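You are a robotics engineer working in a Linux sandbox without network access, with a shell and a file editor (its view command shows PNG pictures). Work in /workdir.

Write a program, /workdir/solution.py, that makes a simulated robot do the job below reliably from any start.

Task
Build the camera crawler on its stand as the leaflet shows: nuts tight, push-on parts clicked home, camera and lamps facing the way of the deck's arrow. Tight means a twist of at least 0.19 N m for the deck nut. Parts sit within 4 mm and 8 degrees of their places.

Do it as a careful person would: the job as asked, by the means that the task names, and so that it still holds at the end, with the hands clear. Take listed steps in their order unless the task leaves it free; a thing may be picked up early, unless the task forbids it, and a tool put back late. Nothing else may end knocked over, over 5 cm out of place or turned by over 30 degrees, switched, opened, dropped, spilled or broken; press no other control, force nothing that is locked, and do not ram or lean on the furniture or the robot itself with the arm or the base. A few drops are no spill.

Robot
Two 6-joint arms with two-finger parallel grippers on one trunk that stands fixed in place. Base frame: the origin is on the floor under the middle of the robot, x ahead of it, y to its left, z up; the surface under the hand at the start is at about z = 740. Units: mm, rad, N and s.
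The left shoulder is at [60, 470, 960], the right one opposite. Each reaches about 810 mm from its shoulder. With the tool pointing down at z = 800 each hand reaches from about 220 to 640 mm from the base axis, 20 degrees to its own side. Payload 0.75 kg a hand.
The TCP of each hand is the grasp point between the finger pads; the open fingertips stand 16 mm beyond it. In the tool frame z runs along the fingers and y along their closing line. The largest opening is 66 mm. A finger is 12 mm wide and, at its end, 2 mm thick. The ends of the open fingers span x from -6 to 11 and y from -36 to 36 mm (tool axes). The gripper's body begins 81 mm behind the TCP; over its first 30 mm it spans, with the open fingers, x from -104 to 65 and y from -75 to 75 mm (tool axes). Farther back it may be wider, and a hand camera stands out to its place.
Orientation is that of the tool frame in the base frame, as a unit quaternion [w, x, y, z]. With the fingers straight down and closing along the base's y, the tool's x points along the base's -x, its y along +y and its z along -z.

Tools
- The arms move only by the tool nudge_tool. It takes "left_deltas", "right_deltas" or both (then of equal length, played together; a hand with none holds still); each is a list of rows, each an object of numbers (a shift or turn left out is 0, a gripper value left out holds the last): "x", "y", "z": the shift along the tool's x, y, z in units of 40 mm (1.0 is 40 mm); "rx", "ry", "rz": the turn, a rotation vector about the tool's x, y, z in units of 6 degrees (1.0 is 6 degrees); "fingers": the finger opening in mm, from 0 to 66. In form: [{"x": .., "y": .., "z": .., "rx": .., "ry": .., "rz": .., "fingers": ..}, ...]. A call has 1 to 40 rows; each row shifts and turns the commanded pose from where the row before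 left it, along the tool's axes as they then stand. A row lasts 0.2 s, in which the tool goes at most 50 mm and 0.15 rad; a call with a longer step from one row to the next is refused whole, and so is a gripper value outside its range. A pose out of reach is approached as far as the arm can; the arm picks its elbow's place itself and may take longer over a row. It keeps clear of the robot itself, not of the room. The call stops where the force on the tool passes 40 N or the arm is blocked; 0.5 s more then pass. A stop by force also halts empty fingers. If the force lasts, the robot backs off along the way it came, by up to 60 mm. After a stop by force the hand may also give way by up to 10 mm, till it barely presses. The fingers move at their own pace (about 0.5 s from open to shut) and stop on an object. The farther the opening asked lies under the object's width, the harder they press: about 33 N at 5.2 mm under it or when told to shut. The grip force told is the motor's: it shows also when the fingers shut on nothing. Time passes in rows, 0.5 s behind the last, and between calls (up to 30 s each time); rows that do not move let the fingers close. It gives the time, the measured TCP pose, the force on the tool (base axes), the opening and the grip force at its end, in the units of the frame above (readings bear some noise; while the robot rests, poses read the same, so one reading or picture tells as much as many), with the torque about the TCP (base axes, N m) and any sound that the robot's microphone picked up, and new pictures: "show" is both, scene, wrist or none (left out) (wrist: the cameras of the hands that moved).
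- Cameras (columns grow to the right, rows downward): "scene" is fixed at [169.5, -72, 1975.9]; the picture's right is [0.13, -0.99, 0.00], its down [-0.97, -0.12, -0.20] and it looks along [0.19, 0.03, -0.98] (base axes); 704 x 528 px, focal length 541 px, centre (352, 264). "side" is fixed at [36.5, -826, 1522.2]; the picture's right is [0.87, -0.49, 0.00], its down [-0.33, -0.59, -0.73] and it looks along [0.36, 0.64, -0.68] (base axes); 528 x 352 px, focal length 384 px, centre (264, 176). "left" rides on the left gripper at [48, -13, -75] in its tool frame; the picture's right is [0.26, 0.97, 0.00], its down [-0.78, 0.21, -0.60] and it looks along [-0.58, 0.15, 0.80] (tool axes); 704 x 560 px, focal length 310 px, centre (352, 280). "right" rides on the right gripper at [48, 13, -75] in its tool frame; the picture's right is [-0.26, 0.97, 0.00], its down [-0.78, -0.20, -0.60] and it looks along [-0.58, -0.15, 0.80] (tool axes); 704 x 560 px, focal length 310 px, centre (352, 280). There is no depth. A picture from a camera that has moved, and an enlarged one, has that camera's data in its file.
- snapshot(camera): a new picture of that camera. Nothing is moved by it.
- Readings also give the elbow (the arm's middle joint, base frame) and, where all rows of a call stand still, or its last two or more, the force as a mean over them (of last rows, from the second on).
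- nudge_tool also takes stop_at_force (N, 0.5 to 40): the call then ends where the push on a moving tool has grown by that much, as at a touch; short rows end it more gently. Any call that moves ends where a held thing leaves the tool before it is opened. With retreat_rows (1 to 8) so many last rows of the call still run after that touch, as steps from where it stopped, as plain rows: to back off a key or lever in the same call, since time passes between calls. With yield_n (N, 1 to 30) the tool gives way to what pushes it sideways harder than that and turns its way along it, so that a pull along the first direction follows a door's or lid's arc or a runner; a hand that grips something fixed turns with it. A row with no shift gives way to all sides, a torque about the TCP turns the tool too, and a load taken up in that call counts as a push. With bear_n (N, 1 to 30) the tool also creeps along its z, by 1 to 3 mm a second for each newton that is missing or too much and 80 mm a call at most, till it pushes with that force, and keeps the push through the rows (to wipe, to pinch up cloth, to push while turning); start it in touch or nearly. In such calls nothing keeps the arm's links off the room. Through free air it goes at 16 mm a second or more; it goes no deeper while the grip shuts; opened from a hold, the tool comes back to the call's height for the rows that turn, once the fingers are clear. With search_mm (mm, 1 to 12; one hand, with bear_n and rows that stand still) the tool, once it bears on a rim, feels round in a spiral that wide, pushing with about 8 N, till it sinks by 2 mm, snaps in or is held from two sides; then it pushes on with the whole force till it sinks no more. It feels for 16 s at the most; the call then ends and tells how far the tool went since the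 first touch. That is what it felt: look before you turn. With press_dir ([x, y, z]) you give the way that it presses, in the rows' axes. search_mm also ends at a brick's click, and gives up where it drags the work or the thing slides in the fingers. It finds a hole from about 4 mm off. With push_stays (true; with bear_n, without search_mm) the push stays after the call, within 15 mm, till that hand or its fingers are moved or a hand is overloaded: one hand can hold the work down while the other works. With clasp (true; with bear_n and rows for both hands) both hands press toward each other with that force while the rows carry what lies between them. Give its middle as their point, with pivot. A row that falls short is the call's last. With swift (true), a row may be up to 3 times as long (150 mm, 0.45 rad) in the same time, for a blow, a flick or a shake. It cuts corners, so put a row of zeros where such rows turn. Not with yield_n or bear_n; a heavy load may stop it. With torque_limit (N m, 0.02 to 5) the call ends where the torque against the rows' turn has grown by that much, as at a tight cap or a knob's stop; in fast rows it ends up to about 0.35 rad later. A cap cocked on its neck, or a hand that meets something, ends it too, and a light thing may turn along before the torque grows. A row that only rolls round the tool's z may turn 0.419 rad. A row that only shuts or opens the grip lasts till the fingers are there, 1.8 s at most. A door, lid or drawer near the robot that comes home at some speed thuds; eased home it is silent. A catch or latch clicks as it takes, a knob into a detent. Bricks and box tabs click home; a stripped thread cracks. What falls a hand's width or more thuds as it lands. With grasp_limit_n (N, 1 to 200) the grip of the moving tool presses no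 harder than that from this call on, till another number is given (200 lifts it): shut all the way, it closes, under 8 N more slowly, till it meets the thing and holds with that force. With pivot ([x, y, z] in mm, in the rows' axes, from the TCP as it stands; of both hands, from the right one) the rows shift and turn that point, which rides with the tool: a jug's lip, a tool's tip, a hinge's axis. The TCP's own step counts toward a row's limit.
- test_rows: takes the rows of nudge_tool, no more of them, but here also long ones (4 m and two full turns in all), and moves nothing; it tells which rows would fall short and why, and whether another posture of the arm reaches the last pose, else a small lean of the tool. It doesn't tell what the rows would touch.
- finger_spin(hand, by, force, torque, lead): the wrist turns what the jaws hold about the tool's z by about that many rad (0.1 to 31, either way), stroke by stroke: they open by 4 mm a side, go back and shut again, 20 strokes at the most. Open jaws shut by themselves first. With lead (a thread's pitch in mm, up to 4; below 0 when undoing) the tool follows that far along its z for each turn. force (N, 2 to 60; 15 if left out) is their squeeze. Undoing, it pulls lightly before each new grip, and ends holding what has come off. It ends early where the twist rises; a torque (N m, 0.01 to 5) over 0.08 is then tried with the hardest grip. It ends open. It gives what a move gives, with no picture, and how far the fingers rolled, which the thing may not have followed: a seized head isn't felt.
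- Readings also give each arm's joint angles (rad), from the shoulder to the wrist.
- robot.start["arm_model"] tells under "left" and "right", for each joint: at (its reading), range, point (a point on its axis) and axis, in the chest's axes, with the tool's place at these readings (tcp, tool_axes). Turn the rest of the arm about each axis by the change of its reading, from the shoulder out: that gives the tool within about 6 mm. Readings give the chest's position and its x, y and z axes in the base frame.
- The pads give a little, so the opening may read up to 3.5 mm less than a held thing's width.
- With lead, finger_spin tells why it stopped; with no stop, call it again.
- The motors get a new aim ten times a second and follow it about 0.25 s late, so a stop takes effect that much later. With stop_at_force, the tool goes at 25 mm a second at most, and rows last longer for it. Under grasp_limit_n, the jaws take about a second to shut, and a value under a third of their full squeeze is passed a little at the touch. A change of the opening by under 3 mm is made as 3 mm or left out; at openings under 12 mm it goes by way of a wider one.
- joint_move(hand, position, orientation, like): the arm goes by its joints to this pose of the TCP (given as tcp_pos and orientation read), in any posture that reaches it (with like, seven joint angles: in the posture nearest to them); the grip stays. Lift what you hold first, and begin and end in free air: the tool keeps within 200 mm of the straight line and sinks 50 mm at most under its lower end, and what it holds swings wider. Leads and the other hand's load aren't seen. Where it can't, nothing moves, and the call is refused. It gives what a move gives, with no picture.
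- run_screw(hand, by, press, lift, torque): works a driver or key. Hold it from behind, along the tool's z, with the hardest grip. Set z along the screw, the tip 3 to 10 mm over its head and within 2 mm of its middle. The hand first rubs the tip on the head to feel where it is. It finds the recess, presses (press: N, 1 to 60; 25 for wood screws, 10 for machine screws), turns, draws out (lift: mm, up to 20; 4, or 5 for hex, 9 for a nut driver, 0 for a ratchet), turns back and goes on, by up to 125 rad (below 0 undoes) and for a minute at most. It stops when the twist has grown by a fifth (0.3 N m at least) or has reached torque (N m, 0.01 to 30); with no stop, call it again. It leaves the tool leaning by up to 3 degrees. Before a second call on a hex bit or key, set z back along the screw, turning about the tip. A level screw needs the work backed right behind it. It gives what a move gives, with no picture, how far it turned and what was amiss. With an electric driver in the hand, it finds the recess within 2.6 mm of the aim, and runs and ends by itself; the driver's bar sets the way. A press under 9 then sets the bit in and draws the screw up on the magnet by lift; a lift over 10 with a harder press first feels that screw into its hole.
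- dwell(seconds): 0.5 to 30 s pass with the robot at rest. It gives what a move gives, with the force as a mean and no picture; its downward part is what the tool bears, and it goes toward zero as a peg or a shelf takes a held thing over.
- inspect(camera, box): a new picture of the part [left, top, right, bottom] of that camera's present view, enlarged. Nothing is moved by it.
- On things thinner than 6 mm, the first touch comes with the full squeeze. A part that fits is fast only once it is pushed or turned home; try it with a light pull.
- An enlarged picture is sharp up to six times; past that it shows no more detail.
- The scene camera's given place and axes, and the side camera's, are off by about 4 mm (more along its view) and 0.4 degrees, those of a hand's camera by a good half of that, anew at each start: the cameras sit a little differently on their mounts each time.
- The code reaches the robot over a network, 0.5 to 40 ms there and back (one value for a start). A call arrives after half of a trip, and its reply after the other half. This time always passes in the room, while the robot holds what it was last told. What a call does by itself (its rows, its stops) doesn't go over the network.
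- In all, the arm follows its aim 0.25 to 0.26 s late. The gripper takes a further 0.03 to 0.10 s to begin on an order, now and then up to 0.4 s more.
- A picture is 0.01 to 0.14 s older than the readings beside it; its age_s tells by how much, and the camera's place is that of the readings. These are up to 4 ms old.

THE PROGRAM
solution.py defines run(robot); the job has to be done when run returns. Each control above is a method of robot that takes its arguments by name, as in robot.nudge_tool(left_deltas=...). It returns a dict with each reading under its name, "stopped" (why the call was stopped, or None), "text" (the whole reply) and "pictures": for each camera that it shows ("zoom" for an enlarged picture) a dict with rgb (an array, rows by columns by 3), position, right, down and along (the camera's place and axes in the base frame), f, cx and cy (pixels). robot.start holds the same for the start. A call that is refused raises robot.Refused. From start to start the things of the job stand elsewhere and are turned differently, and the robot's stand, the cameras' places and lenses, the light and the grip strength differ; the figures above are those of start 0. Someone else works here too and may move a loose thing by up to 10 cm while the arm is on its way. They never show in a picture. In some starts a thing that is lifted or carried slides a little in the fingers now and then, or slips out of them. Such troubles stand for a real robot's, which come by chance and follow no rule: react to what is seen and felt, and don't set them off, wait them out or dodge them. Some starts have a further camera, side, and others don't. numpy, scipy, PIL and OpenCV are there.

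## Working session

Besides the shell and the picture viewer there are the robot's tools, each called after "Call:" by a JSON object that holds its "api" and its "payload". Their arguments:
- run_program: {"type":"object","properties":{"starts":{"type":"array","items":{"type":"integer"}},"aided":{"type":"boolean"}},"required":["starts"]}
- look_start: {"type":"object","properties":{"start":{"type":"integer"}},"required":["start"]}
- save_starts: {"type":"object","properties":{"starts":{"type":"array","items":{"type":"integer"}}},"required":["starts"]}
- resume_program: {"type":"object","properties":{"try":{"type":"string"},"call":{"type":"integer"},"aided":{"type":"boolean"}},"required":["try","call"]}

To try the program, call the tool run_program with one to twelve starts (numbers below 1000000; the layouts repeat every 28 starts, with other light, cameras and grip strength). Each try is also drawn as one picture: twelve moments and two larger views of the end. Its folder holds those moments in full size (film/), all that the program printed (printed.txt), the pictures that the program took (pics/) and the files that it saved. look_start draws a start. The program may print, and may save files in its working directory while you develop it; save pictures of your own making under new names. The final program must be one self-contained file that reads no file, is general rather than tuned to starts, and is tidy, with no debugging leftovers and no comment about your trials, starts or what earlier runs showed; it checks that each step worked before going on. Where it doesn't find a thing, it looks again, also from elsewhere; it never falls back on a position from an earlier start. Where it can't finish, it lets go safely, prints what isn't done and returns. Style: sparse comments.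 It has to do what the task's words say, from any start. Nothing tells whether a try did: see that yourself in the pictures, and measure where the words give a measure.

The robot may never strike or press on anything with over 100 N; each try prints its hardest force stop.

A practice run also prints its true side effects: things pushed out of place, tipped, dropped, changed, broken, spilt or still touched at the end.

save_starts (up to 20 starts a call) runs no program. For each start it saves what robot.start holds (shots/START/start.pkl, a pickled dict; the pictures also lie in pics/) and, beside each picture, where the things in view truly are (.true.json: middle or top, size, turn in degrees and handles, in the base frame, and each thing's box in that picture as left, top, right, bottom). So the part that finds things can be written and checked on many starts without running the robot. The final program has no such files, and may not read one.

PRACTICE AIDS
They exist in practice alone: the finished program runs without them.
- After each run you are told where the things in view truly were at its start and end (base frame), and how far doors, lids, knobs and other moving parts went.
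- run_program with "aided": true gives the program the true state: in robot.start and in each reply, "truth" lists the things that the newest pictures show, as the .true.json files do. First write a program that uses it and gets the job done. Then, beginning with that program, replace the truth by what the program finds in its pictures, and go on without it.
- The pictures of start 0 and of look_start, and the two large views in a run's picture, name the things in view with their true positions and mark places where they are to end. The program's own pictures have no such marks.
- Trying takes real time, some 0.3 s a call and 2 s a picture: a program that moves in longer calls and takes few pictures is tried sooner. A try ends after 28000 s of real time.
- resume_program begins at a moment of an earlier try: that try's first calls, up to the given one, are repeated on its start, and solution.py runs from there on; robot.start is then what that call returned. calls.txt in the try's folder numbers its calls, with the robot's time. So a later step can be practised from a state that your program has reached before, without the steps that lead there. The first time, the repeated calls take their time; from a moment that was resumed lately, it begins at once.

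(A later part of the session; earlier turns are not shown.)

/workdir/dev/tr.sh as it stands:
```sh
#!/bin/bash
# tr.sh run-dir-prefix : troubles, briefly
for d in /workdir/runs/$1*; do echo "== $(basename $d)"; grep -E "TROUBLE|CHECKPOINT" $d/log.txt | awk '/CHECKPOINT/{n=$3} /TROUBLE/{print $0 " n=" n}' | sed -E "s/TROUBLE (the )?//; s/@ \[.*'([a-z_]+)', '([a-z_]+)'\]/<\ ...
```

Call:
{"api": "run_program", "payload": {"starts": [2023,2024,2025,2026,2027,2028,2034]}}

```text
start 2023: the program ran to its end; ended at 3009 s after 1697 calls; force stops 0; side effects: none; picture: runs/053_start2023/film.png
truly, at the start (base frame, mm): work stand middle [541.0, 51.0, 768.0], turned 168.0 degrees; crawler chassis middle [456.0, 420.0, 779.0], turned -173.0 degrees; drive wheel unit middle [348.0, -111.0, 769.0], turned 34.0 degrees; drive wheel unit middle [529.0, -289.0, 787.0], turned -90.0 degrees; drive wheel unit middle [619.0, -201.0, 787.0], turned -90.0 degrees; drive wheel unit middle [619.0, -289.0, 787.0], turned -90.0 degrees; battery pack middle [422.0, 242.0, 762.0], turned -84.0 degrees; crawler bumper middle [586.0, -94.0, 750.0], turned 23.0 degrees; crawler bumper middle [335.0, -377.0, 759.0], turned 155.0 degrees; crawler deck middle [558.0, 256.0, 769.0], turned 6.0 degrees; roll bar middle [517.0, -363.0, 799.0], turned 0.0 degrees; roll bar middle [517.0, -409.0, 799.0], turned 0.0 degrees; radio receiver middle [308.0, 305.0, 757.0], turned 103.0 degrees; mast camera middle [636.0, -463.0, 761.0], turned -144.0 degrees; deck nut middle [511.0, -478.0, 752.0], turned -32.0 degrees; deck nut middle [304.0, -81.0, 752.0], turned -16.0 degrees
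truly, at the end (base frame, mm): work stand middle [380.0, -42.0, 768.0], turned 107.0 degrees; crawler chassis middle [379.0, -41.0, 816.0], turned -74.0 degrees; drive wheel unit middle [396.0, 45.0, 810.0], turned 107.0 degrees; drive wheel unit middle [363.0, -128.0, 810.0], turned -74.0 degrees; drive wheel unit middle [318.0, 22.0, 810.0], turned -73.0 degrees; drive wheel unit middle [441.0, -104.0, 810.0], turned 106.0 degrees; battery pack middle [380.0, -42.0, 813.0], turned -74.0 degrees; crawler bumper middle [347.0, 67.0, 806.0], turned -73.0 degrees; crawler bumper middle [411.0, -149.0, 806.0], turned 106.0 degrees; crawler deck middle [380.0, -42.0, 841.0], turned -73.0 degrees; roll bar middle [341.0, -53.0, 883.0], turned 107.0 degrees; roll bar middle [418.0, -31.0, 883.0], turned 107.0 degrees; radio receiver middle [356.0, 38.0, 846.0], turned -73.0 degrees; mast camera middle [381.0, -46.0, 875.0], turned -72.0 degrees; deck nut middle [365.0, 7.0, 846.0], turned -72.0 degrees; deck nut middle [393.0, -89.0, 846.0], turned -48.0 degrees
rss 446 done 19 calls 1697 real 2338 cpu 331 filled 19

start 2024: the program ran to its end; ended at 2978 s after 1627 calls; force stops 0; side effects: none; picture: runs/053_start2024/film.png
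truly, at the start (base frame, mm): work stand middle [521.0, 130.0, 768.0], turned -94.0 degrees; crawler chassis middle [443.0, 580.0, 777.0], turned 170.0 degrees; drive wheel unit middle [492.0, -35.0, 772.0], turned 171.0 degrees; drive wheel unit middle [529.0, -189.0, 787.0], turned -90.0 degrees; drive wheel unit middle [652.0, -384.0, 769.0], turned 174.0 degrees; drive wheel unit middle [619.0, -189.0, 787.0], turned -90.0 degrees; battery pack middle [420.0, 362.0, 762.0], turned -90.0 degrees; crawler bumper middle [338.0, -234.0, 759.0], turned 31.0 degrees; crawler bumper middle [352.0, -406.0, 750.0], turned 3.0 degrees; crawler deck middle [600.0, 339.0, 767.0], turned -82.0 degrees; roll bar middle [517.0, -263.0, 799.0], turned 0.0 degrees; roll bar middle [517.0, -309.0, 799.0], turned 0.0 degrees; radio receiver middle [302.0, 439.0, 752.0], turned -178.0 degrees; mast camera middle [540.0, -395.0, 760.0], turned -170.0 degrees; deck nut middle [471.0, -357.0, 752.0], turned 84.0 degrees; deck nut middle [412.0, 114.0, 752.0], turned -55.0 degrees
truly, at the end (base frame, mm): work stand middle [391.0, 92.0, 768.0], turned -88.0 degrees; crawler chassis middle [390.0, 91.0, 816.0], turned 92.0 degrees; drive wheel unit middle [347.0, 168.0, 810.0], turned -88.0 degrees; drive wheel unit middle [352.0, 12.0, 810.0], turned -88.0 degrees; drive wheel unit middle [433.0, 15.0, 810.0], turned 92.0 degrees; drive wheel unit middle [429.0, 170.0, 810.0], turned 92.0 degrees; battery pack middle [390.0, 91.0, 813.0], turned -88.0 degrees; crawler bumper middle [386.0, 204.0, 806.0], turned -88.0 degrees; crawler bumper middle [394.0, -21.0, 806.0], turned -88.0 degrees; crawler deck middle [390.0, 91.0, 841.0], turned 92.0 degrees; roll bar middle [430.0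, 92.0, 883.0], turned 92.0 degrees; roll bar middle [350.0, 90.0, 883.0], turned -88.0 degrees; radio receiver middle [393.0, 8.0, 846.0], turned -88.0 degrees; mast camera middle [390.0, 95.0, 875.0], turned 92.0 degrees; deck nut middle [392.0, 41.0, 846.0], turned 50.0 degrees; deck nut middle [389.0, 141.0, 846.0], turned -78.0 degrees
rss 509 done 19 calls 1627 real 2435 cpu 452 filled 19

start 2025: the program ran to its end; ended at 3037 s after 1723 calls; force stops 0; side effects: none; picture: runs/053_start2025/film.png
truly, at the start (base frame, mm): work stand middle [520.0, 120.0, 768.0], turned -90.0 degrees; crawler chassis middle [530.0, 610.0, 777.0], turned -169.0 degrees; drive wheel unit middle [529.0, -101.0, 787.0], turned -90.0 degrees; drive wheel unit middle [529.0, -189.0, 787.0], turned -90.0 degrees; drive wheel unit middle [620.0, 38.0, 768.0], turned 180.0 degrees; drive wheel unit middle [619.0, -189.0, 787.0], turned -90.0 degrees; battery pack middle [416.0, 323.0, 762.0], turned -105.0 degrees; crawler bumper middle [573.0, -433.0, 750.0], turned -7.0 degrees; crawler bumper middle [383.0, -311.0, 759.0], turned -90.0 degrees; crawler deck middle [558.0, 384.0, 769.0], turned 2.0 degrees; roll bar middle [517.0, -263.0, 799.0], turned 0.0 degrees; roll bar middle [517.0, -309.0, 799.0], turned 0.0 degrees; radio receiver middle [331.0, 367.0, 761.0], turned 150.0 degrees; mast camera middle [665.0, -371.0, 760.0], turned -10.0 degrees; deck nut middle [412.0, 110.0, 752.0], turned 118.0 degrees; deck nut middle [334.0, -84.0, 761.0], turned -35.0 degrees
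truly, at the end (base frame, mm): work stand middle [409.0, 82.0, 768.0], turned -125.0 degrees; crawler chassis middle [409.0, 82.0, 816.0], turned 56.0 degrees; drive wheel unit middle [399.0, -6.0, 810.0], turned 56.0 degrees; drive wheel unit middle [332.0, 41.0, 810.0], turned -124.0 degrees; drive wheel unit middle [486.0, 123.0, 810.0], turned 56.0 degrees; drive wheel unit middle [419.0, 170.0, 810.0], turned -124.0 degrees; battery pack middle [409.0, 82.0, 813.0], turned -124.0 degrees; crawler bumper middle [472.0, 175.0, 806.0], turned -124.0 degrees; crawler bumper middle [346.0, -12.0, 806.0], turned 56.0 degrees; crawler deck middle [409.0, 82.0, 841.0], turned 56.0 degrees; roll bar middle [376.0, 104.0, 883.0], turned 56.0 degrees; roll bar middle [442.0, 59.0, 883.0], turned -124.0 degrees; radio receiver middle [363.0, 13.0, 846.0], turned 55.0 degrees; mast camera middle [411.0, 85.0, 875.0], turned 56.0 degrees; deck nut middle [437.0, 123.0, 846.0], turned 86.0 degrees; deck nut middle [381.0, 40.0, 846.0], turned -35.0 degrees
rss 440 done 19 calls 1723 real 2335 cpu 324 filled 19

start 2026: the program ran to its end; ended at 2525 s after 1450 calls; force stops 0; side effects: none; picture: runs/053_start2026/film.png
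truly, at the start (base frame, mm): work stand middle [564.0, 139.0, 768.0], turned 114.0 degrees; crawler chassis middle [475.0, 547.0, 779.0], turned 93.0 degrees; drive wheel unit middle [500.0, -34.0, 772.0], turned -175.0 degrees; drive wheel unit middle [533.0, -189.0, 787.0], turned -90.0 degrees; drive wheel unit middle [623.0, -101.0, 787.0], turned -90.0 degrees; drive wheel unit middle [387.0, -263.0, 777.0], turned -112.0 degrees; battery pack middle [424.0, 353.0, 762.0], turned -85.0 degrees; crawler bumper middle [663.0, -308.0, 759.0], turned -64.0 degrees; crawler bumper middle [398.0, -366.0, 755.0], turned -139.0 degrees; crawler deck middle [560.0, 365.0, 769.0], turned 5.0 degrees; roll bar middle [521.0, -263.0, 799.0], turned 0.0 degrees; roll bar middle [521.0, -309.0, 799.0], turned 0.0 degrees; radio receiver middle [328.0, 293.0, 759.0], turned 88.0 degrees; mast camera middle [615.0, -365.0, 760.0], turned 29.0 degrees; deck nut middle [394.0, 221.0, 752.0], turned 56.0 degrees; deck nut middle [397.0, 51.0, 752.0], turned -78.0 degrees
truly, at the end (base frame, mm): work stand middle [390.0, 69.0, 768.0], turned 77.0 degrees; crawler chassis middle [390.0, 69.0, 816.0], turned -103.0 degrees; drive wheel unit middle [448.0, 136.0, 810.0], turned 77.0 degrees; drive wheel unit middle [412.0, -16.0, 810.0], turned 77.0 degrees; drive wheel unit middle [368.0, 155.0, 810.0], turned -103.0 degrees; drive wheel unit middle [333.0, 2.0, 810.0], turned -103.0 degrees; battery pack middle [390.0, 69.0, 813.0], turned -103.0 degrees; crawler bumper middle [365.0, -41.0, 806.0], turned -103.0 degrees; crawler bumper middle [415.0, 179.0, 806.0], turned -103.0 degrees; crawler deck middle [390.0, 69.0, 841.0], turned 77.0 degrees; roll bar middle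 [351.0, 78.0, 883.0], turned -104.0 degrees; roll bar middle [428.0, 60.0, 883.0], turned -103.0 degrees; radio receiver middle [370.0, -11.0, 846.0], turned -104.0 degrees; mast camera middle [390.0, 73.0, 875.0], turned 77.0 degrees; deck nut middle [401.0, 118.0, 846.0], turned 84.0 degrees; deck nut middle [379.0, 20.0, 846.0], turned -106.0 degrees
rss 550 done 19 calls 1450 real 2073 cpu 284 filled 19

start 2027: the program ran to its end; ended at 2565 s after 1292 calls; force stops 1, the hardest at 40 N; side effects: none; picture: runs/053_start2027/film.png
truly, at the start (base frame, mm): work stand middle [560.0, 325.0, 768.0], turned -21.0 degrees; crawler chassis middle [491.0, 774.0, 778.0], turned -56.0 degrees; drive wheel unit middle [529.0, 99.0, 787.0], turned -90.0 degrees; drive wheel unit middle [529.0, 11.0, 787.0], turned -90.0 degrees; drive wheel unit middle [619.0, 99.0, 787.0], turned -90.0 degrees; drive wheel unit middle [619.0, 11.0, 787.0], turned -90.0 degrees; battery pack middle [411.0, 499.0, 762.0], turned -113.0 degrees; crawler bumper middle [380.0, -214.0, 750.0], turned -72.0 degrees; crawler bumper middle [362.0, -120.0, 759.0], turned -63.0 degrees; crawler deck middle [558.0, 548.0, 769.0], turned 0.0 degrees; roll bar middle [517.0, -63.0, 799.0], turned 0.0 degrees; roll bar middle [517.0, -109.0, 799.0], turned 0.0 degrees; radio receiver middle [353.0, 306.0, 752.0], turned -39.0 degrees; mast camera middle [432.0, 185.0, 760.0], turned -113.0 degrees; deck nut middle [611.0, 200.0, 752.0], turned -17.0 degrees; deck nut middle [332.0, 80.0, 761.0], turned -27.0 degrees
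truly, at the end (base frame, mm): work stand middle [455.0, 345.0, 768.0], turned 13.0 degrees; crawler chassis middle [466.0, 348.0, 821.0], turned -168.0 degrees; drive wheel unit middle [381.0, 372.0, 822.0], turned -168.0 degrees; drive wheel unit middle [550.0, 323.0, 807.0], turned 12.0 degrees; drive wheel unit middle [533.0, 404.0, 807.0], turned -168.0 degrees; drive wheel unit middle [398.0, 293.0, 822.0], turned 12.0 degrees; battery pack middle [466.0, 348.0, 818.0], turned -168.0 degrees; crawler bumper middle [575.0, 371.0, 800.0], turned -168.0 degrees; crawler bumper middle [355.0, 326.0, 821.0], turned 12.0 degrees; crawler deck middle [469.0, 349.0, 845.0], turned -169.0 degrees; roll bar middle [517.0, -63.0, 799.0], turned 0.0 degrees; roll bar middle [517.0, -109.0, 799.0], turned 0.0 degrees; radio receiver middle [673.0, 469.0, 752.0], turned 126.0 degrees; mast camera middle [432.0, 185.0, 760.0], turned -113.0 degrees; deck nut middle [517.0, 359.0, 846.0], turned -129.0 degrees; deck nut middle [420.0, 339.0, 856.0], turned -7.0 degrees
arm, tool = self.handiest(np.reshape(tools, (-1, 4, 4)), 14, np.array(costs))
                ~~~~~~~~~~~~~^^^^^^^^^^^^^^^^^^^^^^^^^^^^^^^^^^^^^^^^^^^^^^^^^^^^
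  File "solution.py", line 2714, in handiest
    raise Trouble("neither hand can get there")
<run_path>.Trouble: neither hand can get there

rss 771 done 10 calls 1292 real 2405 cpu 589 filled 10

start 2028: the program ran to its end; ended at 2775 s after 1584 calls; force stops 0; side effects: none; picture: runs/053_start2028/film.png
truly, at the start (base frame, mm): work stand middle [515.0, 44.0, 768.0], turned 174.0 degrees; crawler chassis middle [512.0, 469.0, 779.0], turned -111.0 degrees; drive wheel unit middle [479.0, -151.0, 787.0], turned -90.0 degrees; drive wheel unit middle [479.0, -239.0, 787.0], turned -90.0 degrees; drive wheel unit middle [569.0, -151.0, 787.0], turned -90.0 degrees; drive wheel unit middle [569.0, -239.0, 787.0], turned -90.0 degrees; battery pack middle [356.0, 345.0, 762.0], turned -98.0 degrees; crawler bumper middle [325.0, 56.0, 750.0], turned 95.0 degrees; crawler bumper middle [660.0, -437.0, 750.0], turned 85.0 degrees; crawler deck middle [500.0, 257.0, 769.0], turned -13.0 degrees; roll bar middle [467.0, -313.0, 799.0], turned 0.0 degrees; roll bar middle [467.0, -359.0, 799.0], turned 0.0 degrees; radio receiver middle [352.0, 168.0, 752.0], turned -91.0 degrees; mast camera middle [360.0, -429.0, 759.0], turned -162.0 degrees; deck nut middle [313.0, 5.0, 752.0], turned 124.0 degrees; deck nut middle [388.0, -311.0, 761.0], turned 70.0 degrees
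truly, at the end (base frame, mm): work stand middle [363.0, -26.0, 768.0], turned 152.0 degrees; crawler chassis middle [363.0, -26.0, 816.0], turned -28.0 degrees; drive wheel unit middle [451.0, -27.0, 810.0], turned 153.0 degrees; drive wheel unit middle [313.0, 46.0, 810.0], turned 153.0 degrees; drive wheel unit middle [275.0, -26.0, 810.0], turned -28.0 degrees; drive wheel unit middle [414.0, -99.0, 810.0], turned -28.0 degrees; battery pack middle [364.0, -26.0, 813.0], turned 152.0 degrees; crawler bumper middle [463.0, -78.0, 806.0], turned 152.0 degrees; crawler bumper middle [264.0, 26.0, 806.0], turned 152.0 degrees; crawler deck middle [363.0, -25.0, 841.0], turned 152.0 degrees; roll bar middle [382.0, 10.0, 883.0], turned -28.0 degrees; roll bar middle [344.0, -60.0, 883.0], turned -28.0 degrees; radio receiver middle [436.0, -64.0, 846.0], turned -28.0 degrees; mast camera middle [359.0, -23.0, 875.0], turned 153.0 degrees; deck nut middle [319.0, -3.0, 846.0], turned 93.0 degrees; deck nut middle [407.0, -50.0, 846.0], turned 47.0 degrees
rss 505 done 19 calls 1584 real 2381 cpu 371 filled 19

start 2034: the program ran to its end; ended at 2561 s after 1442 calls; force stops 0; side effects: none; picture: runs/053_start2034/film.png
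truly, at the start (base frame, mm): work stand middle [488.0, 196.0, 768.0], turned -149.0 degrees; crawler chassis middle [438.0, 648.0, 779.0], turned 42.0 degrees; drive wheel unit middle [479.0, -51.0, 787.0], turned -90.0 degrees; drive wheel unit middle [479.0, -139.0, 787.0], turned -90.0 degrees; drive wheel unit middle [653.0, -298.0, 768.0], turned 164.0 degrees; drive wheel unit middle [569.0, -139.0, 787.0], turned -90.0 degrees; battery pack middle [370.0, 439.0, 762.0], turned -88.0 degrees; crawler bumper middle [566.0, -391.0, 750.0], turned -74.0 degrees; crawler bumper middle [306.0, -126.0, 759.0], turned -60.0 degrees; crawler deck middle [507.0, 443.0, 769.0], turned 2.0 degrees; roll bar middle [467.0, -213.0, 799.0], turned 0.0 degrees; roll bar middle [467.0, -259.0, 799.0], turned 0.0 degrees; radio receiver middle [349.0, 282.0, 752.0], turned -104.0 degrees; mast camera middle [588.0, 23.0, 763.0], turned 68.0 degrees; deck nut middle [468.0, 54.0, 752.0], turned 104.0 degrees; deck nut middle [263.0, -202.0, 752.0], turned 31.0 degrees
truly, at the end (base frame, mm): work stand middle [343.0, 112.0, 768.0], turned -66.0 degrees; crawler chassis middle [343.0, 113.0, 816.0], turned -67.0 degrees; drive wheel unit middle [349.0, 200.0, 810.0], turned 113.0 degrees; drive wheel unit middle [411.0, 57.0, 810.0], turned 113.0 degrees; drive wheel unit middle [337.0, 25.0, 810.0], turned -67.0 degrees; drive wheel unit middle [275.0, 168.0, 810.0], turned -66.0 degrees; battery pack middle [344.0, 112.0, 813.0], turned 113.0 degrees; crawler bumper middle [388.0, 9.0, 806.0], turned 113.0 degrees; crawler bumper middle [298.0, 216.0, 806.0], turned 114.0 degrees; crawler deck middle [343.0, 113.0, 841.0], turned 113.0 degrees; roll bar middle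 [380.0, 129.0, 883.0], turned 114.0 degrees; roll bar middle [307.0, 97.0, 883.0], turned -67.0 degrees; radio receiver middle [376.0, 37.0, 846.0], turned -67.0 degrees; mast camera middle [342.0, 117.0, 875.0], turned 113.0 degrees; deck nut middle [323.0, 158.0, 846.0], turned 59.0 degrees; deck nut middle [363.0, 67.0, 846.0], turned 155.0 degrees
rss 492 done 19 calls 1442 real 2169 cpu 349 filled 19
```

```bash
cd /workdir/dev; ./tr.sh 053; n=$(grep -n "TROUBLE" ../runs/053_start2027/log.txt | head -20 | cut -c1-100); grep -E "force|40 N" ../runs/053_start2027/log.txt | head -3 | cut -c1-250
```

```text
== 053_start2023
[993] a pose is out of reach <line.solve>  n=9;
== 053_start2024
[79] roll bar is not where it was <take.approach>  n=0;[1508] hand met something <pinch.lower>  n=17;
== 053_start2025
[729] wheel unit has swung in the fingers <insert.aim_at>  n=4;[857] grip missed <take.pinch>  n=6;
== 053_start2026
[239] hand met something <pinch.lower>  n=0;
== 053_start2027
[66] receiver is not where it was <take.approach>  n=0;[790] deck nut has swung in the fingers <insert.aim_at>  n=10;[1026] receiver is not home <advance.finish>  n=12;[1088] left arm was stopped: the force on the tool passed its limit at 40 N (the readings are from after the s;[1110] receiver is not home <advance.finish>  n=12;[1201] bumper is not home <advance.finish>  n=11;[1217] neither hand can get there <shove.handiest>  n=11;[1233] neither hand can get there <shove.handiest>  n=11;[1249] neither hand can get there <shove.handiest>  n=11;[1271] neither hand can get there <shove.handiest>  n=10;[1287] neither hand can get there <shove.handiest>  n=10;
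== 053_start2028
[165] wheel unit is not where it was <take.approach>  n=0;[599] left arm was stopped: the held thing left the tool <follow.send>  n=8;[668] right arm was stopped: the held thing left the tool <follow.send>  n=9;[693] deck nut is not home <advance.finish>  n=9;[835] deck nut is not where it was <take.approach>  n=10;[1036] hand met something <pinch.lower>  n=12;
== 053_start2034
[227] stand was lost from view <place_stand.drag>  n=0;[518] grip missed <take.pinch>  n=5;
[1088] TEXT nudge_tool heard: thud | stopped in row 5 (left hand): the force on the tool passed its limit at 40 N  CMD=MEAS
[1088] TROUBLE the left arm was stopped: stopped in row 5 (left hand): the force on the tool passed its limit at 40 N (the readings are from after the stop); the commanded pose is now the measured one @ ['advance', 'finish', 'pat', 'press', 'push', '
```

```bash
cd /workdir/dev; cat lg.sh; ./lg.sh 053_start2027 700 1110 | cut -c1-220 | head -300
```

```text
#!/bin/bash
# lg.sh run from to [exclude-regex] : compact log
grep -E "^\[" /workdir/runs/$1*/log.txt | awk -v a=$2 -v b=$3 '{n=substr($1,2)+0; if (n>=a && n<=b) print}' | grep -vE "${4:-fit stays|survey|truth|anchor|CHECKP|RELERR}" | sed -E 's/nudge_tool the (right|left) tool went since the first touch//; s/stopped in row [0-9]+ \((right|left) hand\)//; s/ say / /; s/it sank and bears again, or is held from two sides CMD=MEAS/SANK/; s/ +/ /g; s/\[ /[/g; s/ \]/]/g; s/ F \[[^]]*\] w ([0-9.]+) t [0-9]+/ w\1/; s/ fit / /; s/wheel unit/wheel/; s/@.*//' | cut -c1-${5:-130}
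[701] held deck nut 0.67 62 [-0.3 -0. 0.1 -0.1 0.2 0.1] at [611.4 201.7 790.6] 
[703] held deck nut 0.52 62 [0. 0. 0.2 -0.1 0.4 0.1] at [498.7 357.9 906.8] 
[704] base deck 0.52 231 [-0.5 0.3 0.1 0. -0.1 -0.3] at [453.6 345.8 829.9] 
[707] held deck nut 0.37 61 [-0. 0. 0. -0.1 -0. 0.1] at [502.8 356. 856.5] 
[708] heldfar deck nut 0.46 50 [-14.5 -0.2 -14.7 -0.2 -42.8 -0.2] at [512.3 352.8 874.6] 
[708] heldfar deck nut 0.41 62 [-8.2 0.1 -14.5 0.9 -0.5 -0.2] at [506.7 354.9 872.7] 
[708] heldfar deck nut 0.50 50 [-14.3 1.2 -14.6 -4.2 -42.2 -0.8] at [512.6 354.2 874.4] 
[709] base deck 0.44 204 [0.2 -0. 0.1 -0. -0. 0.] at [453.8 345.7 829.9] 
[713] hover deck nut [0.4 0.1 17.8 -0.4 0.1 0.1] w22.20
[714] down deck nut [1.1 0.1 17. -0.4 0.3 0.1] w22.00
[717] hover deck nut [0.5 -0.3 17.7 -0.4 0.6 0.3] w22.00
[718] down deck nut [1.1 0.2 17.1 -0.6 -0.1 0.2] w22.00
[721] hover deck nut [-1. 0.3 17.4 0. 0.4 0.2] w22.00
[722] down deck nut [-3.9 1.2 12.7 0.3 0.6 0.1] w22.00
[723] down deck nut [-4.1 1.1 12.3 0. 0.6 0.1] w22.00
[727] hover deck nut [-0.6 -1.3 17.6 0.1 0. -0.1] w22.00
[728] down deck nut [-2.4 -0.3 14.1 0.4 0.8 -0.1] w22.00
[729] down deck nut [-2.5 -0.1 13.7 0.5 0.8 -0.1] w22.00
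[733] hover deck nut [0.5 -0.1 17.1 0.4 0.4 -0.2] w22.00
[734] down deck nut [0. 0.3 16. 0.4 0.6 -0.2] w22.00
[737] hover deck nut [0.4 0.6 16.2 0.6 0.2 -0.2] w22.00
[738] down deck nut [-0. 1.4 15.5 0.7 -0.3 -0.3] w22.00
[742] hover deck nut [-0. 1.1 16.2 0.6 -0.3 -0.3] w22.00
[743] down deck nut [-2.2 1.5 13.9 0.6 -0.5 -0.2] w22.00
[744] down deck nut [-2.3 1.7 13.4 0.6 -0.4 -0.4] w22.00
[748] hover deck nut [-2.1 -1.1 15.5 -0.2 -0.3 -0.1] w22.00
[749] down deck nut [-3.9 -0.1 12.8 0.2 0.5 -0.2] w22.00
[750] down deck nut [-4.3 0.1 12.4 0.2 0.7 -0.2] w22.00
[754] hover deck nut [-1.8 -2.3 16. -0.1 1.1 0.1] w22.00
[755] down deck nut [-3.3 -1.7 13.7 -0. 1.2 0.] w22.00
[756] down deck nut [-3.7 -1.5 13.3 0. 1.1 0.2] w22.00
[760] hover deck nut [-0.8 -2.1 16.4 0. -0.2 0.1] w22.00
[761] down deck nut [-0.7 -2. 16.2 0. -0.2 0.1] w22.00
[764] hover deck nut [4.3 -2.2 17.2 0.3 -0.2 -0.3] w22.00
[765] down deck nut [4.5 -2.1 16.9 0.3 -0.1 -0.2] w22.00
[768] hover deck nut [2.3 -0.8 17.6 0.1 0.8 -0.1] w22.00
[769] down deck nut [3.6 -0.6 17. -0.2 -0.2 -0.2] w22.00
[772] hover deck nut [2. 2.6 17.2 0.1 -0.1 -0.1] w22.00
[773] down deck nut [2.2 2.7 16.8 -0.3 -0.9 0.3] w22.00
[774] hover deck nut [-0.7 2.8 17.8 -0.3 -0. 0.3] w22.00
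[775] down deck nut [-3.1 3.8 11.7 -0.4 0.1 0.2] w22.00
[776] down deck nut [-3.2 4. 11.3 -0.4 -0.1 0.3] w22.00
[780] hover deck nut [-2.6 1.9 16.1 -0.2 -0.9 0.] w22.00
[781] down deck nut [-3.5 1.7 12.5 -0.3 -0.4 0.1] w22.00
[782] down deck nut [-3.6 1.8 12.2 -0.2 -0.3 0.2] w22.00
[783] held deck nut 0.20 49 [0.1 -0.1 0.4 -0.2 0. 0.1] at [498.9 357.6 846.] 
[784] heldfar deck nut 0.45 47 [0. -0.2 7.8 -0.3 -11.3 0.1] at [495.7 358. 839.4] 
[784] seen deck nut [-7.1 2.2 5.2 -3.5 -11.1 0.8] w22.00
[788] held deck nut 0.33 50 [-0.1 -0. 0.4 0. 0.1 -0.] at [509. 354.6 897.5] 
[789] heldfar deck nut 0.44 49 [0.2 -0.2 0. -0. 0.3 0.1] at [508.9 354.5 898.1] 
[790] base deck 0.61 277 [1.1 -0.8 -0.3 -0. -0. -0.2] at [454.8 344.9 829.5] 
[790] TROUBLE the deck nut has swung in the fingers 
[792] held deck nut 0.36 49 [-0. -0. 0.2 -0. -0. 0.] at [510. 354. 925.5] 
[793] heldfar deck nut 0.48 49 [0.2 -0.1 -0.1 0. 0.2 0.1] at [509.8 353.9 925.7] 
[795] held deck nut 0.29 48 [-0.1 0. 0.3 0.1 -0.1 0.] at [453.3 577.5 779.] 
[796] heldfar deck nut 0.38 46 [-2. 0.1 -4.2 0.2 10.2 0.] at [457.3 578.9 781.4] 
[796] heldfar deck nut 0.37 50 [-7.1 -0.2 -7.1 0.2 -4. 0.3] at [463. 580.1 780.6] 
[796] heldfar deck nut 0.61 61 [13.9 -0.6 6.3 4.4 50.2 -1.5] at [439.1 573.3 782.7] 
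[797] lower 18 [2. 0.7 4.3 0.1 -0.4 -0.1] (array([1.3, 1.5, 0.1]), 'left', array([0.26, 0.37, 2.06, -0.02, 0.46, 0.08]), array([45
[814] look deck nut 0.71 79 [0.2 -0.9 -0.2 -0. -0. -0.2] at [454.2 575.1 748.9] 
[820] pinch 22.00 24.60 [0.8 -0.8 0.5 -0.1 -0.2 0.1]
[823] held deck nut 0.62 60 [0.7 -0. 0.6 -0.3 0.4 0.1] at [453.5 575.3 804.5] 
[825] held deck nut 0.45 60 [0.1 -0. -0. -0. 0.1 0.] at [500.3 353.5 902.3] 
[826] base deck 0.61 197 [-0.1 0.4 -0. 0. -0. -0.1] at [454.8 345.3 829.8] 
[829] held deck nut 0.40 58 [-0. 0. -0.1 -0. -0.1 -0.] at [503.3 355.4 854.5] 
[830] heldfar deck nut 0.40 58 [1.3 0.1 -1.3 -0.2 1.5 0.] at [502.1 355.8 855.7] 
[830] heldfar deck nut 0.38 59 [1.1 0.2 -1.1 -0.6 1.2 -0.1] at [502.3 355.9 855.6] 
[830] heldfar deck nut 0.39 58 [1.1 0.3 -1.2 -0.9 1.3 -0.2] at [502.3 356. 855.6] 
[831] base deck 0.67 184 [0.1 0. -0.2 0. -0.1 -0.] at [454.9 345.3 829.6] 
[833] hover deck nut [-0.2 -0.1 16.9 0.1 0.2 0.1] w22.00
[834] down deck nut [2.4 -0.5 12.8 0.1 -0. -0.] w22.00
[835] down deck nut [2.8 -0.6 12.7 -0.1 -0.5 0.] w22.00
[839] hover deck nut [1.2 -0.5 18.5 -0.1 -0.3 0.1] w22.00
[840] down deck nut [1. -0. 12.8 0.1 -0. -0.] w22.00
[841] down deck nut [1.1 -0.1 12.8 0.1 -0. -0.] w22.00
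[845] hover deck nut [-1. -0.2 18. -0.1 0.1 0.1] w22.00
[846] down deck nut [-1.2 -1.3 13.1 -0.6 -0.7 -0.2] w22.00
[847] down deck nut [-1.1 -1.2 13.1 -0.5 -0.7 -0.1] w22.00
[851] hover deck nut [0.8 -1.9 16.1 -0.4 -0.3 0.1] w22.00
[852] down deck nut [0.4 -1.8 13. -0.3 0.2 0.1] w22.00
[853] down deck nut [0.6 -1.7 13. -0.2 0.3 0.1] w22.00
[857] hover deck nut [1.7 0.6 16.4 0.4 0.7 -0.2] w22.00
[858] down deck nut [1. 0. 13. 0.4 1.1 -0.] w22.00
[859] down deck nut [2.3 -0.3 12.8 0.3 0.9 -0.] w22.00
[863] hover deck nut [1.7 1.2 17.2 0.1 0.8 0.2] w22.00
[864] down deck nut [1.3 0.1 13. -0.3 0.3 -0.1] w22.00
[865] down deck nut [2. 0. 12.9 -0.4 -0.2 -0.1] w22.00
[869] hover deck nut [0.1 1.4 18.3 -0.2 -0.1 -0.] w22.00
[870] down deck nut [-0.6 1. 10.7 -0.6 -0.7 0.1] w22.00
[871] down deck nut [-1.1 1.1 6. -0.4 -0.3 -0.2] w22.00
[872] down deck nut [-0.8 1.1 5.8 -0.2 -0.1 -0.1] w22.00
[873] held deck nut 0.61 60 [0. 0.1 -0. -0.1 0.1 -0.] at [503.2 356.4 839.5] 
[873] seen deck nut [-0.8 1.2 5.9 -0.1 -0.1 -0.] w22.00
[879] base deck 0.50 255 [-0.1 0. 0.2 0. -0.1 0.1] at [454.8 345.3 830.] 
[880] seated deck nut 0.59 80 [-0.1 -0.5 4.9 0.4 0.6 -0.]
[886] roll -1.38 0.13 0.00 22.80 [-1.88 -1.54 -0.05] False
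[887] roll 0.00 0.08 -0.05 22.60 [-3.72 1.81 -0.35] False
[888] roll 1.39 0.06 -0.05 22.60 [-1.14 4.05 -0.7] False
[889] roll 2.75 0.15 0.07 22.40 [0.69 2.6 -0.83] False
[896] roll -1.37 0.16 0.06 22.40 [-1.59 -1.03 -0.56] False
[897] roll 0.01 0.13 0.00 22.40 [-1.91 0.56 -0.48] False
[898] roll 1.39 0.12 -0.01 22.20 [-0.62 1.78 -0.6] False
[899] roll 2.75 0.11 -0.02 22.20 [0.69 1.22 -0.43] False
[906] roll -1.37 0.09 -0.03 22.20 [-0.49 -0.22 -0.18] False
[907] roll 0.01 0.08 -0.04 22.20 [-0.5 -0.12 -0.28] False
[908] roll 1.40 0.11 -0.00 22.00 [-0.2 0.19 -0.39] False
[909] roll 2.75 0.08 -0.03 22.00 [0. -0.1 -0.5] False
[916] roll -1.36 0.08 -0.03 22.00 [-0.3 -0.11 -0.09] False
[917] roll 0.01 0.13 0.02 22.00 [-0.51 0.31 -0.21] False
[918] roll 1.40 0.12 0.01 22.00 [-0.31 0.5 -0.31] False
[919] roll 2.75 0.12 0.01 22.00 [-0. 0.31 -0.31] False
[926] roll -1.37 0.11 -0.01 22.00 [-0.7 -0.32 -0.38] False
[927] roll 0.01 0.06 -0.05 22.00 [-0.91 0.09 -0.49] False
[928] roll 1.39 0.07 -0.04 22.00 [-0.61 0.19 -0.6] False
[929] roll 2.75 0.07 -0.04 22.00 [-0.41 0.11 -0.71] False
[935] roll -1.38 0.16 0.05 22.00 [-0.3 -0.19 -0.2] False
[936] roll 0.01 0.14 0.03 22.00 [-0.5 0.2 -0.31] False
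[937] roll 1.38 0.13 0.02 22.00 [-0.31 0.42 -0.52] False
[938] roll 2.75 0.09 -0.02 22.00 [-0.11 0.23 -0.63] False
[944] roll -1.37 0.13 0.02 22.00 [0.01 0. -0.2] False
[945] roll 0.00 0.13 0.02 22.00 [-0.09 0. -0.4] False
[946] roll 1.38 0.16 0.04 22.00 [-0.19 -0. -0.5] False
[947] roll 2.75 0.22 0.10 22.00 [-0.19 -0.01 -0.69] False
[954] TEXT nudge_tool : the torque grew by the amount asked CMD=MEAS
[954] roll -2.56 -0.37 -0.49 22.20 [0.2 -0.29 -0.01] True
[955] roll -2.54 0.18 0.06 22.00 [0.01 -0.11 0.01] False
[956] TEXT nudge_tool : the torque grew by the amount asked CMD=MEAS
[956] roll -2.33 -0.17 -0.29 22.20 [0.02 -0.31 -0.09] True
[957] roll -2.31 0.35 0.23 22.20 [-0.08 -0.32 0.03] False
[958] roll -2.26 0.44 0.32 22.40 [0.02 -0.41 0.02] False
[966] look receiver 0.74 118 [1.7 -2.5 0.5 0. -0. -0.1] at [383.7 105.5 761.5] [3.6 -2.7 0. 0.]
[974] pinch 38.80 40 [0.3 -0. 0.5 0.2 -0.3 -0.3]
[977] held receiver 0.63 99 [0.7 -0.1 0.2 0.1 -0.1 -0.3] at [383.1 104.3 815.1] [4.6 -3.4 0. 0.]
[979] held receiver 0.47 99 [0.1 -0. -0.1 -0. -0.1 -0.2] at [536.6 364.7 908.4] [5.6 -3.4 0. -0.9]
[980] base deck 0.61 140 [-0.6 0.1 -0.2 -0. 0. -0.1] at [454.3 345.4 829.6] 
[984] held receiver 0.39 99 [0.1 -0. -0.2 0. -0.1 -0.] at [535. 362. 859.5] [6.6 -3.4 0. -1.9]
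[985] heldfar receiver 0.48 107 [0.2 -0. -0.3 0.1 0.3 0.] at [535. 362. 859.6] [6.6 -3.4 0. -1.9]
[985] heldfar receiver 0.49 107 [0.1 -0. -0.3 0.1 0.3 0.1] at [535. 362. 859.5] [6.6 -3.4 0. -1.9]
[986] base deck 0.52 118 [-0.1 0. -0.1 -0. -0. 0.] at [454.1 345.4 829.7] 
[989] hover receiver [0.3 0.1 8.4 0.2 -0.1 0.2] w38.80
[990] down receiver [1.6 -0.6 7.2 -0. -0.4 -0.1] w38.80
[991] TEXT : [-4.8, 1.3, -4.6] | : SANK
[991] felt receiver [-1.2 0.2 2.5 -0.3 -2.4 0.4] w38.80
[992] held receiver 0.58 87 [0.3 -0. -0.1 0.2 7.3 0.] at [534.1 362.2 848.4] [7.6 -3.4 0. -2.9]
[992] seen receiver [-1.4 0.1 2.6 -2. 4.8 0.4] w38.80
[997] held receiver 0.42 108 [-0.4 -0.1 0.5 0.1 -0.7 0.1] at [533.1 359.6 906.5] [8.6 -3.4 0. -3.9]
[998] heldfar receiver 0.47 107 [-0.4 0. 0.2 -0.1 -7.6 0.1] at [533. 359.6 906.9] [8.6 -3.4 0. -3.9]
[998] heldfar receiver 0.42 107 [-0.4 0.2 0.6 -0.6 -1.2 -0.5] at [533.1 359.8 906.4] [8.6 -3.4 0. -3.9]
[998] heldfar receiver 0.47 107 [-0.4 0. 0.2 -0.1 -7.6 0.1] at [533. 359.6 906.9] [8.6 -3.4 0. -3.9]
[999] base deck 0.51 156 [-0.4 0. -0.2 0. 0. 0.3] at [453.8 345.5 829.6] 
[1002] held receiver 0.45 108 [0.1 0. -0.2 0.1 0.1 0.1] at [535. 362.7 860.3] [9.6 -3.4 0. -4.8]
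[1003] base deck 0.50 102 [0.1 0.2 0.1 -0. -0. -0.] at [453.9 345.6 829.9] 
[1006] hover receiver [0.3 -0.1 10. -0.1 0.2 0.] w38.80
[1007] down receiver [0.5 0.6 5.4 0.1 -0.1 -0.1] w38.80
[1008] down receiver [0.7 0.2 5.5 -0.1 -0.1 0.1] w38.80
[1009] TEXT : [2.2, 1.1, -3.2]
[1009] felt receiver [4.3 1.5 1.8 -0.1 -1.3 -0.4] w38.80
[1010] held receiver 0.46 106 [0.3 -0. -0.3 0.1 0.3 0.1] at [539.2 363.9 848.] [10.6 -3.4 0. -5.6]
[1010] seen receiver [4. 1.4 2. -0.2 -1. -0.5] w38.80
[1011] push 5 4.22 [-3.5 -2.3 15.2] 38.80
[1012] push 5 2.61 [0.5 -2.6 18.1] 38.80
[1013] push 5 2.19 [-5.3 -0.9 19.7] 38.80
[1014] push 9 -0.09 [-4.1 -0.2 19.9] 38.80
[1022] base deck 0.26 378 [10.9 2.1 -0. 0. 0. 0.] at [464.7 347.7 829.8] 
[1023] seated receiver 0.10 99 [-1. 0.1 -0. 0.1 -0.5 -0.4]
[1023] seated receiver 0.21 113 [-14.9 -6.4 11.7 -0.3 3.2 -0.2]
[1023] agreement 0.18 [-14.9 -6.4 11.7 -0.3 3.2 -0.2]
[1025] base deck 0.21 339 [9.4 5.3 0.4 0. -0. -3.8] at [463.3 351. 830.2] 
[1026] seated receiver 0.10 98 [-0. 0.3 -2.6 -0.1 0.1 0.2]
[1026] seated receiver 0.68 107 [-13.4 1. 0.2 -0.4 15. -0.1]
[1026] agreement 0.53 [-13.4 1. 0.2 -0.4 15. -0.1]
[1026] TROUBLE the receiver is not home 
[1038] crawler deck 0.49 754 [15.7 3.6 0. -0. -0. -1.] at [469.5 349.2 829.9] 
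[1040] look receiver 0.80 103 [-0.5 -0.1 2.8 0.2 -1.9 -0.1] at [547.8 364.6 848.8] [0. 0. 0. 0.]
[1047] pinch 38.80 40 [0.9 0.5 0.3 0.3 -0.4 0.1]
[1050] held receiver 0.53 97 [0.9 -0.2 2.6 0.1 1.9 -0.1] at [546.3 363.4 899.] [1. 0. 0. 0.]
[1052] held receiver 0.59 97 [0. -0. 0. 0.1 0.1 0.] at [568.3 330.9 927.3] [2. 0. 0. 0.]
[1053] base deck 0.31 248 [9.7 4.1 -0.2 0. 0.1 -2.9] at [463.6 349.7 829.6] 
[1056] held receiver 0.47 97 [-0.1 -0. -0.1 -0. -0.4 0.1] at [546. 362.6 862.4] [3. 0. 0. 0.]
[1057] base deck 0.52 123 [0.4 0.4 0.6 0. -0. -0.7] at [464. 350.1 830.4] 
[1059] hover receiver [0.3 0.1 9.7 -0.1 -0.1 0.2] w38.80
[1060] down receiver [0.4 -0.1 4.1 -0.2 0.2 -0.1] w38.80
[1061] down receiver [1.5 -0.3 3.5 -0.3 0. -0.] w38.80
[1062] TEXT : [-2.4, -0.9, 0.3]
[1062] felt receiver [0.2 -1.7 3.6 -0.5 -1.1 0.2] w38.80
[1063] held receiver 0.74 104 [-2.3 -0.1 1.7 -0.1 -6.8 -0.1] at [548.4 360.3 848.3] [4. 0. 0. 0.]
[1063] seen receiver [2.1 -1.5 1.5 0.7 -7.8 0.3] w38.80
[1064] push 5 4.71 [6.9 0.1 18.6] 38.80
[1065] push 5 4.29 [-6.6 3.8 19.1] 38.80
[1066] push 9 2.58 [-2.9 3.5 22.2] 38.80
[1067] push 9 1.02 [2.3 1. 22.4] 39.00
[1068] push 9 -0.47 [-1.2 2.7 23.1] 39.00
[1076] base deck 0.27 349 [0.8 -2.5 0.1 -0. -0. 3.3] at [464.8 347.6 829.9] 
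[1077] seated receiver 0.62 104 [-3.1 0.6 1.1 0.4 -3.6 2.1]
[1080] push 5 11.41 [2.5 0.4 2.8] 11.60
[1081] push 5 6.30 [1.7 -0.1 3.] 11.60
[1082] push 5 5.22 [-2.7 1.4 7.] 11.60
[1083] push 9 4.80 [-2.2 0.8 13.7] 11.60
[1084] push 13 4.70 [-0.4 0.4 17.1] 11.60
[1085] push 17 4.07 [6. -0.8 20.6] 11.60
[1086] push 21 3.07 [-1.3 1.2 21.8] 11.60
[1087] push 25 0.90 [5.7 -0.6 23.5] 11.60
[1088] TEXT nudge_tool heard: thud | : the force on the tool passed its limit at 40 N CMD=MEAS
[1088] TROUBLE the left arm was stopped: : the force on the tool passed its limit at 40 N (the readings are from after the stop); 
[1101] crawler deck 0.50 736 [7.6 -0.4 0. -0. 0. 2.7] at [471.6 349.8 830.4] 
[1103] base deck 0.25 312 [1.9 1.6 0.1 -0. 0. -0.1] at [465.9 351.7 829.9] 
[1104] seated receiver 0.00 102 [0. -0. 2.1 0. 12. 0.]
[1104] seated receiver 0.00 117 [-5.1 0.2 7.3 -0.1 -0.6 -0.6]
[1104] agreement 0.00 [0. -0. 2.1 0. 12. 0.]
[1106] base deck 0.34 351 [2.4 -1.8 0.1 -0. 0. 3.7] at [466.4 348.3 829.9] 
[1107] seated receiver 0.00 131 [-0. -0. 5.7 -0.1 0. -0.]
[1107] seated receiver 0.01 117 [9.9 4.5 13.2 -1.5 1. 1.5]
[1107] agreement 0.01 [9.9 4.5 13.2 -1.5 1. 1.5]
[1109] base deck 0.24 152 [-1.3 -1.6 -0.2 -0. 0. 1.4] at [465.2 346.7 829.6] 
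[1110] seated receiver 0.00 105 [-0. 0. 4. 0. -12. 0.]
[1110] seated receiver 0.06 95 [-17.9 -20.4 22.4 1. -4.8 -0.6]
[1110] agreement 0.02 [-17.9 -20.4 22.4 1. -4.8 -0.6]
[1110] TROUBLE the receiver is not home 
```

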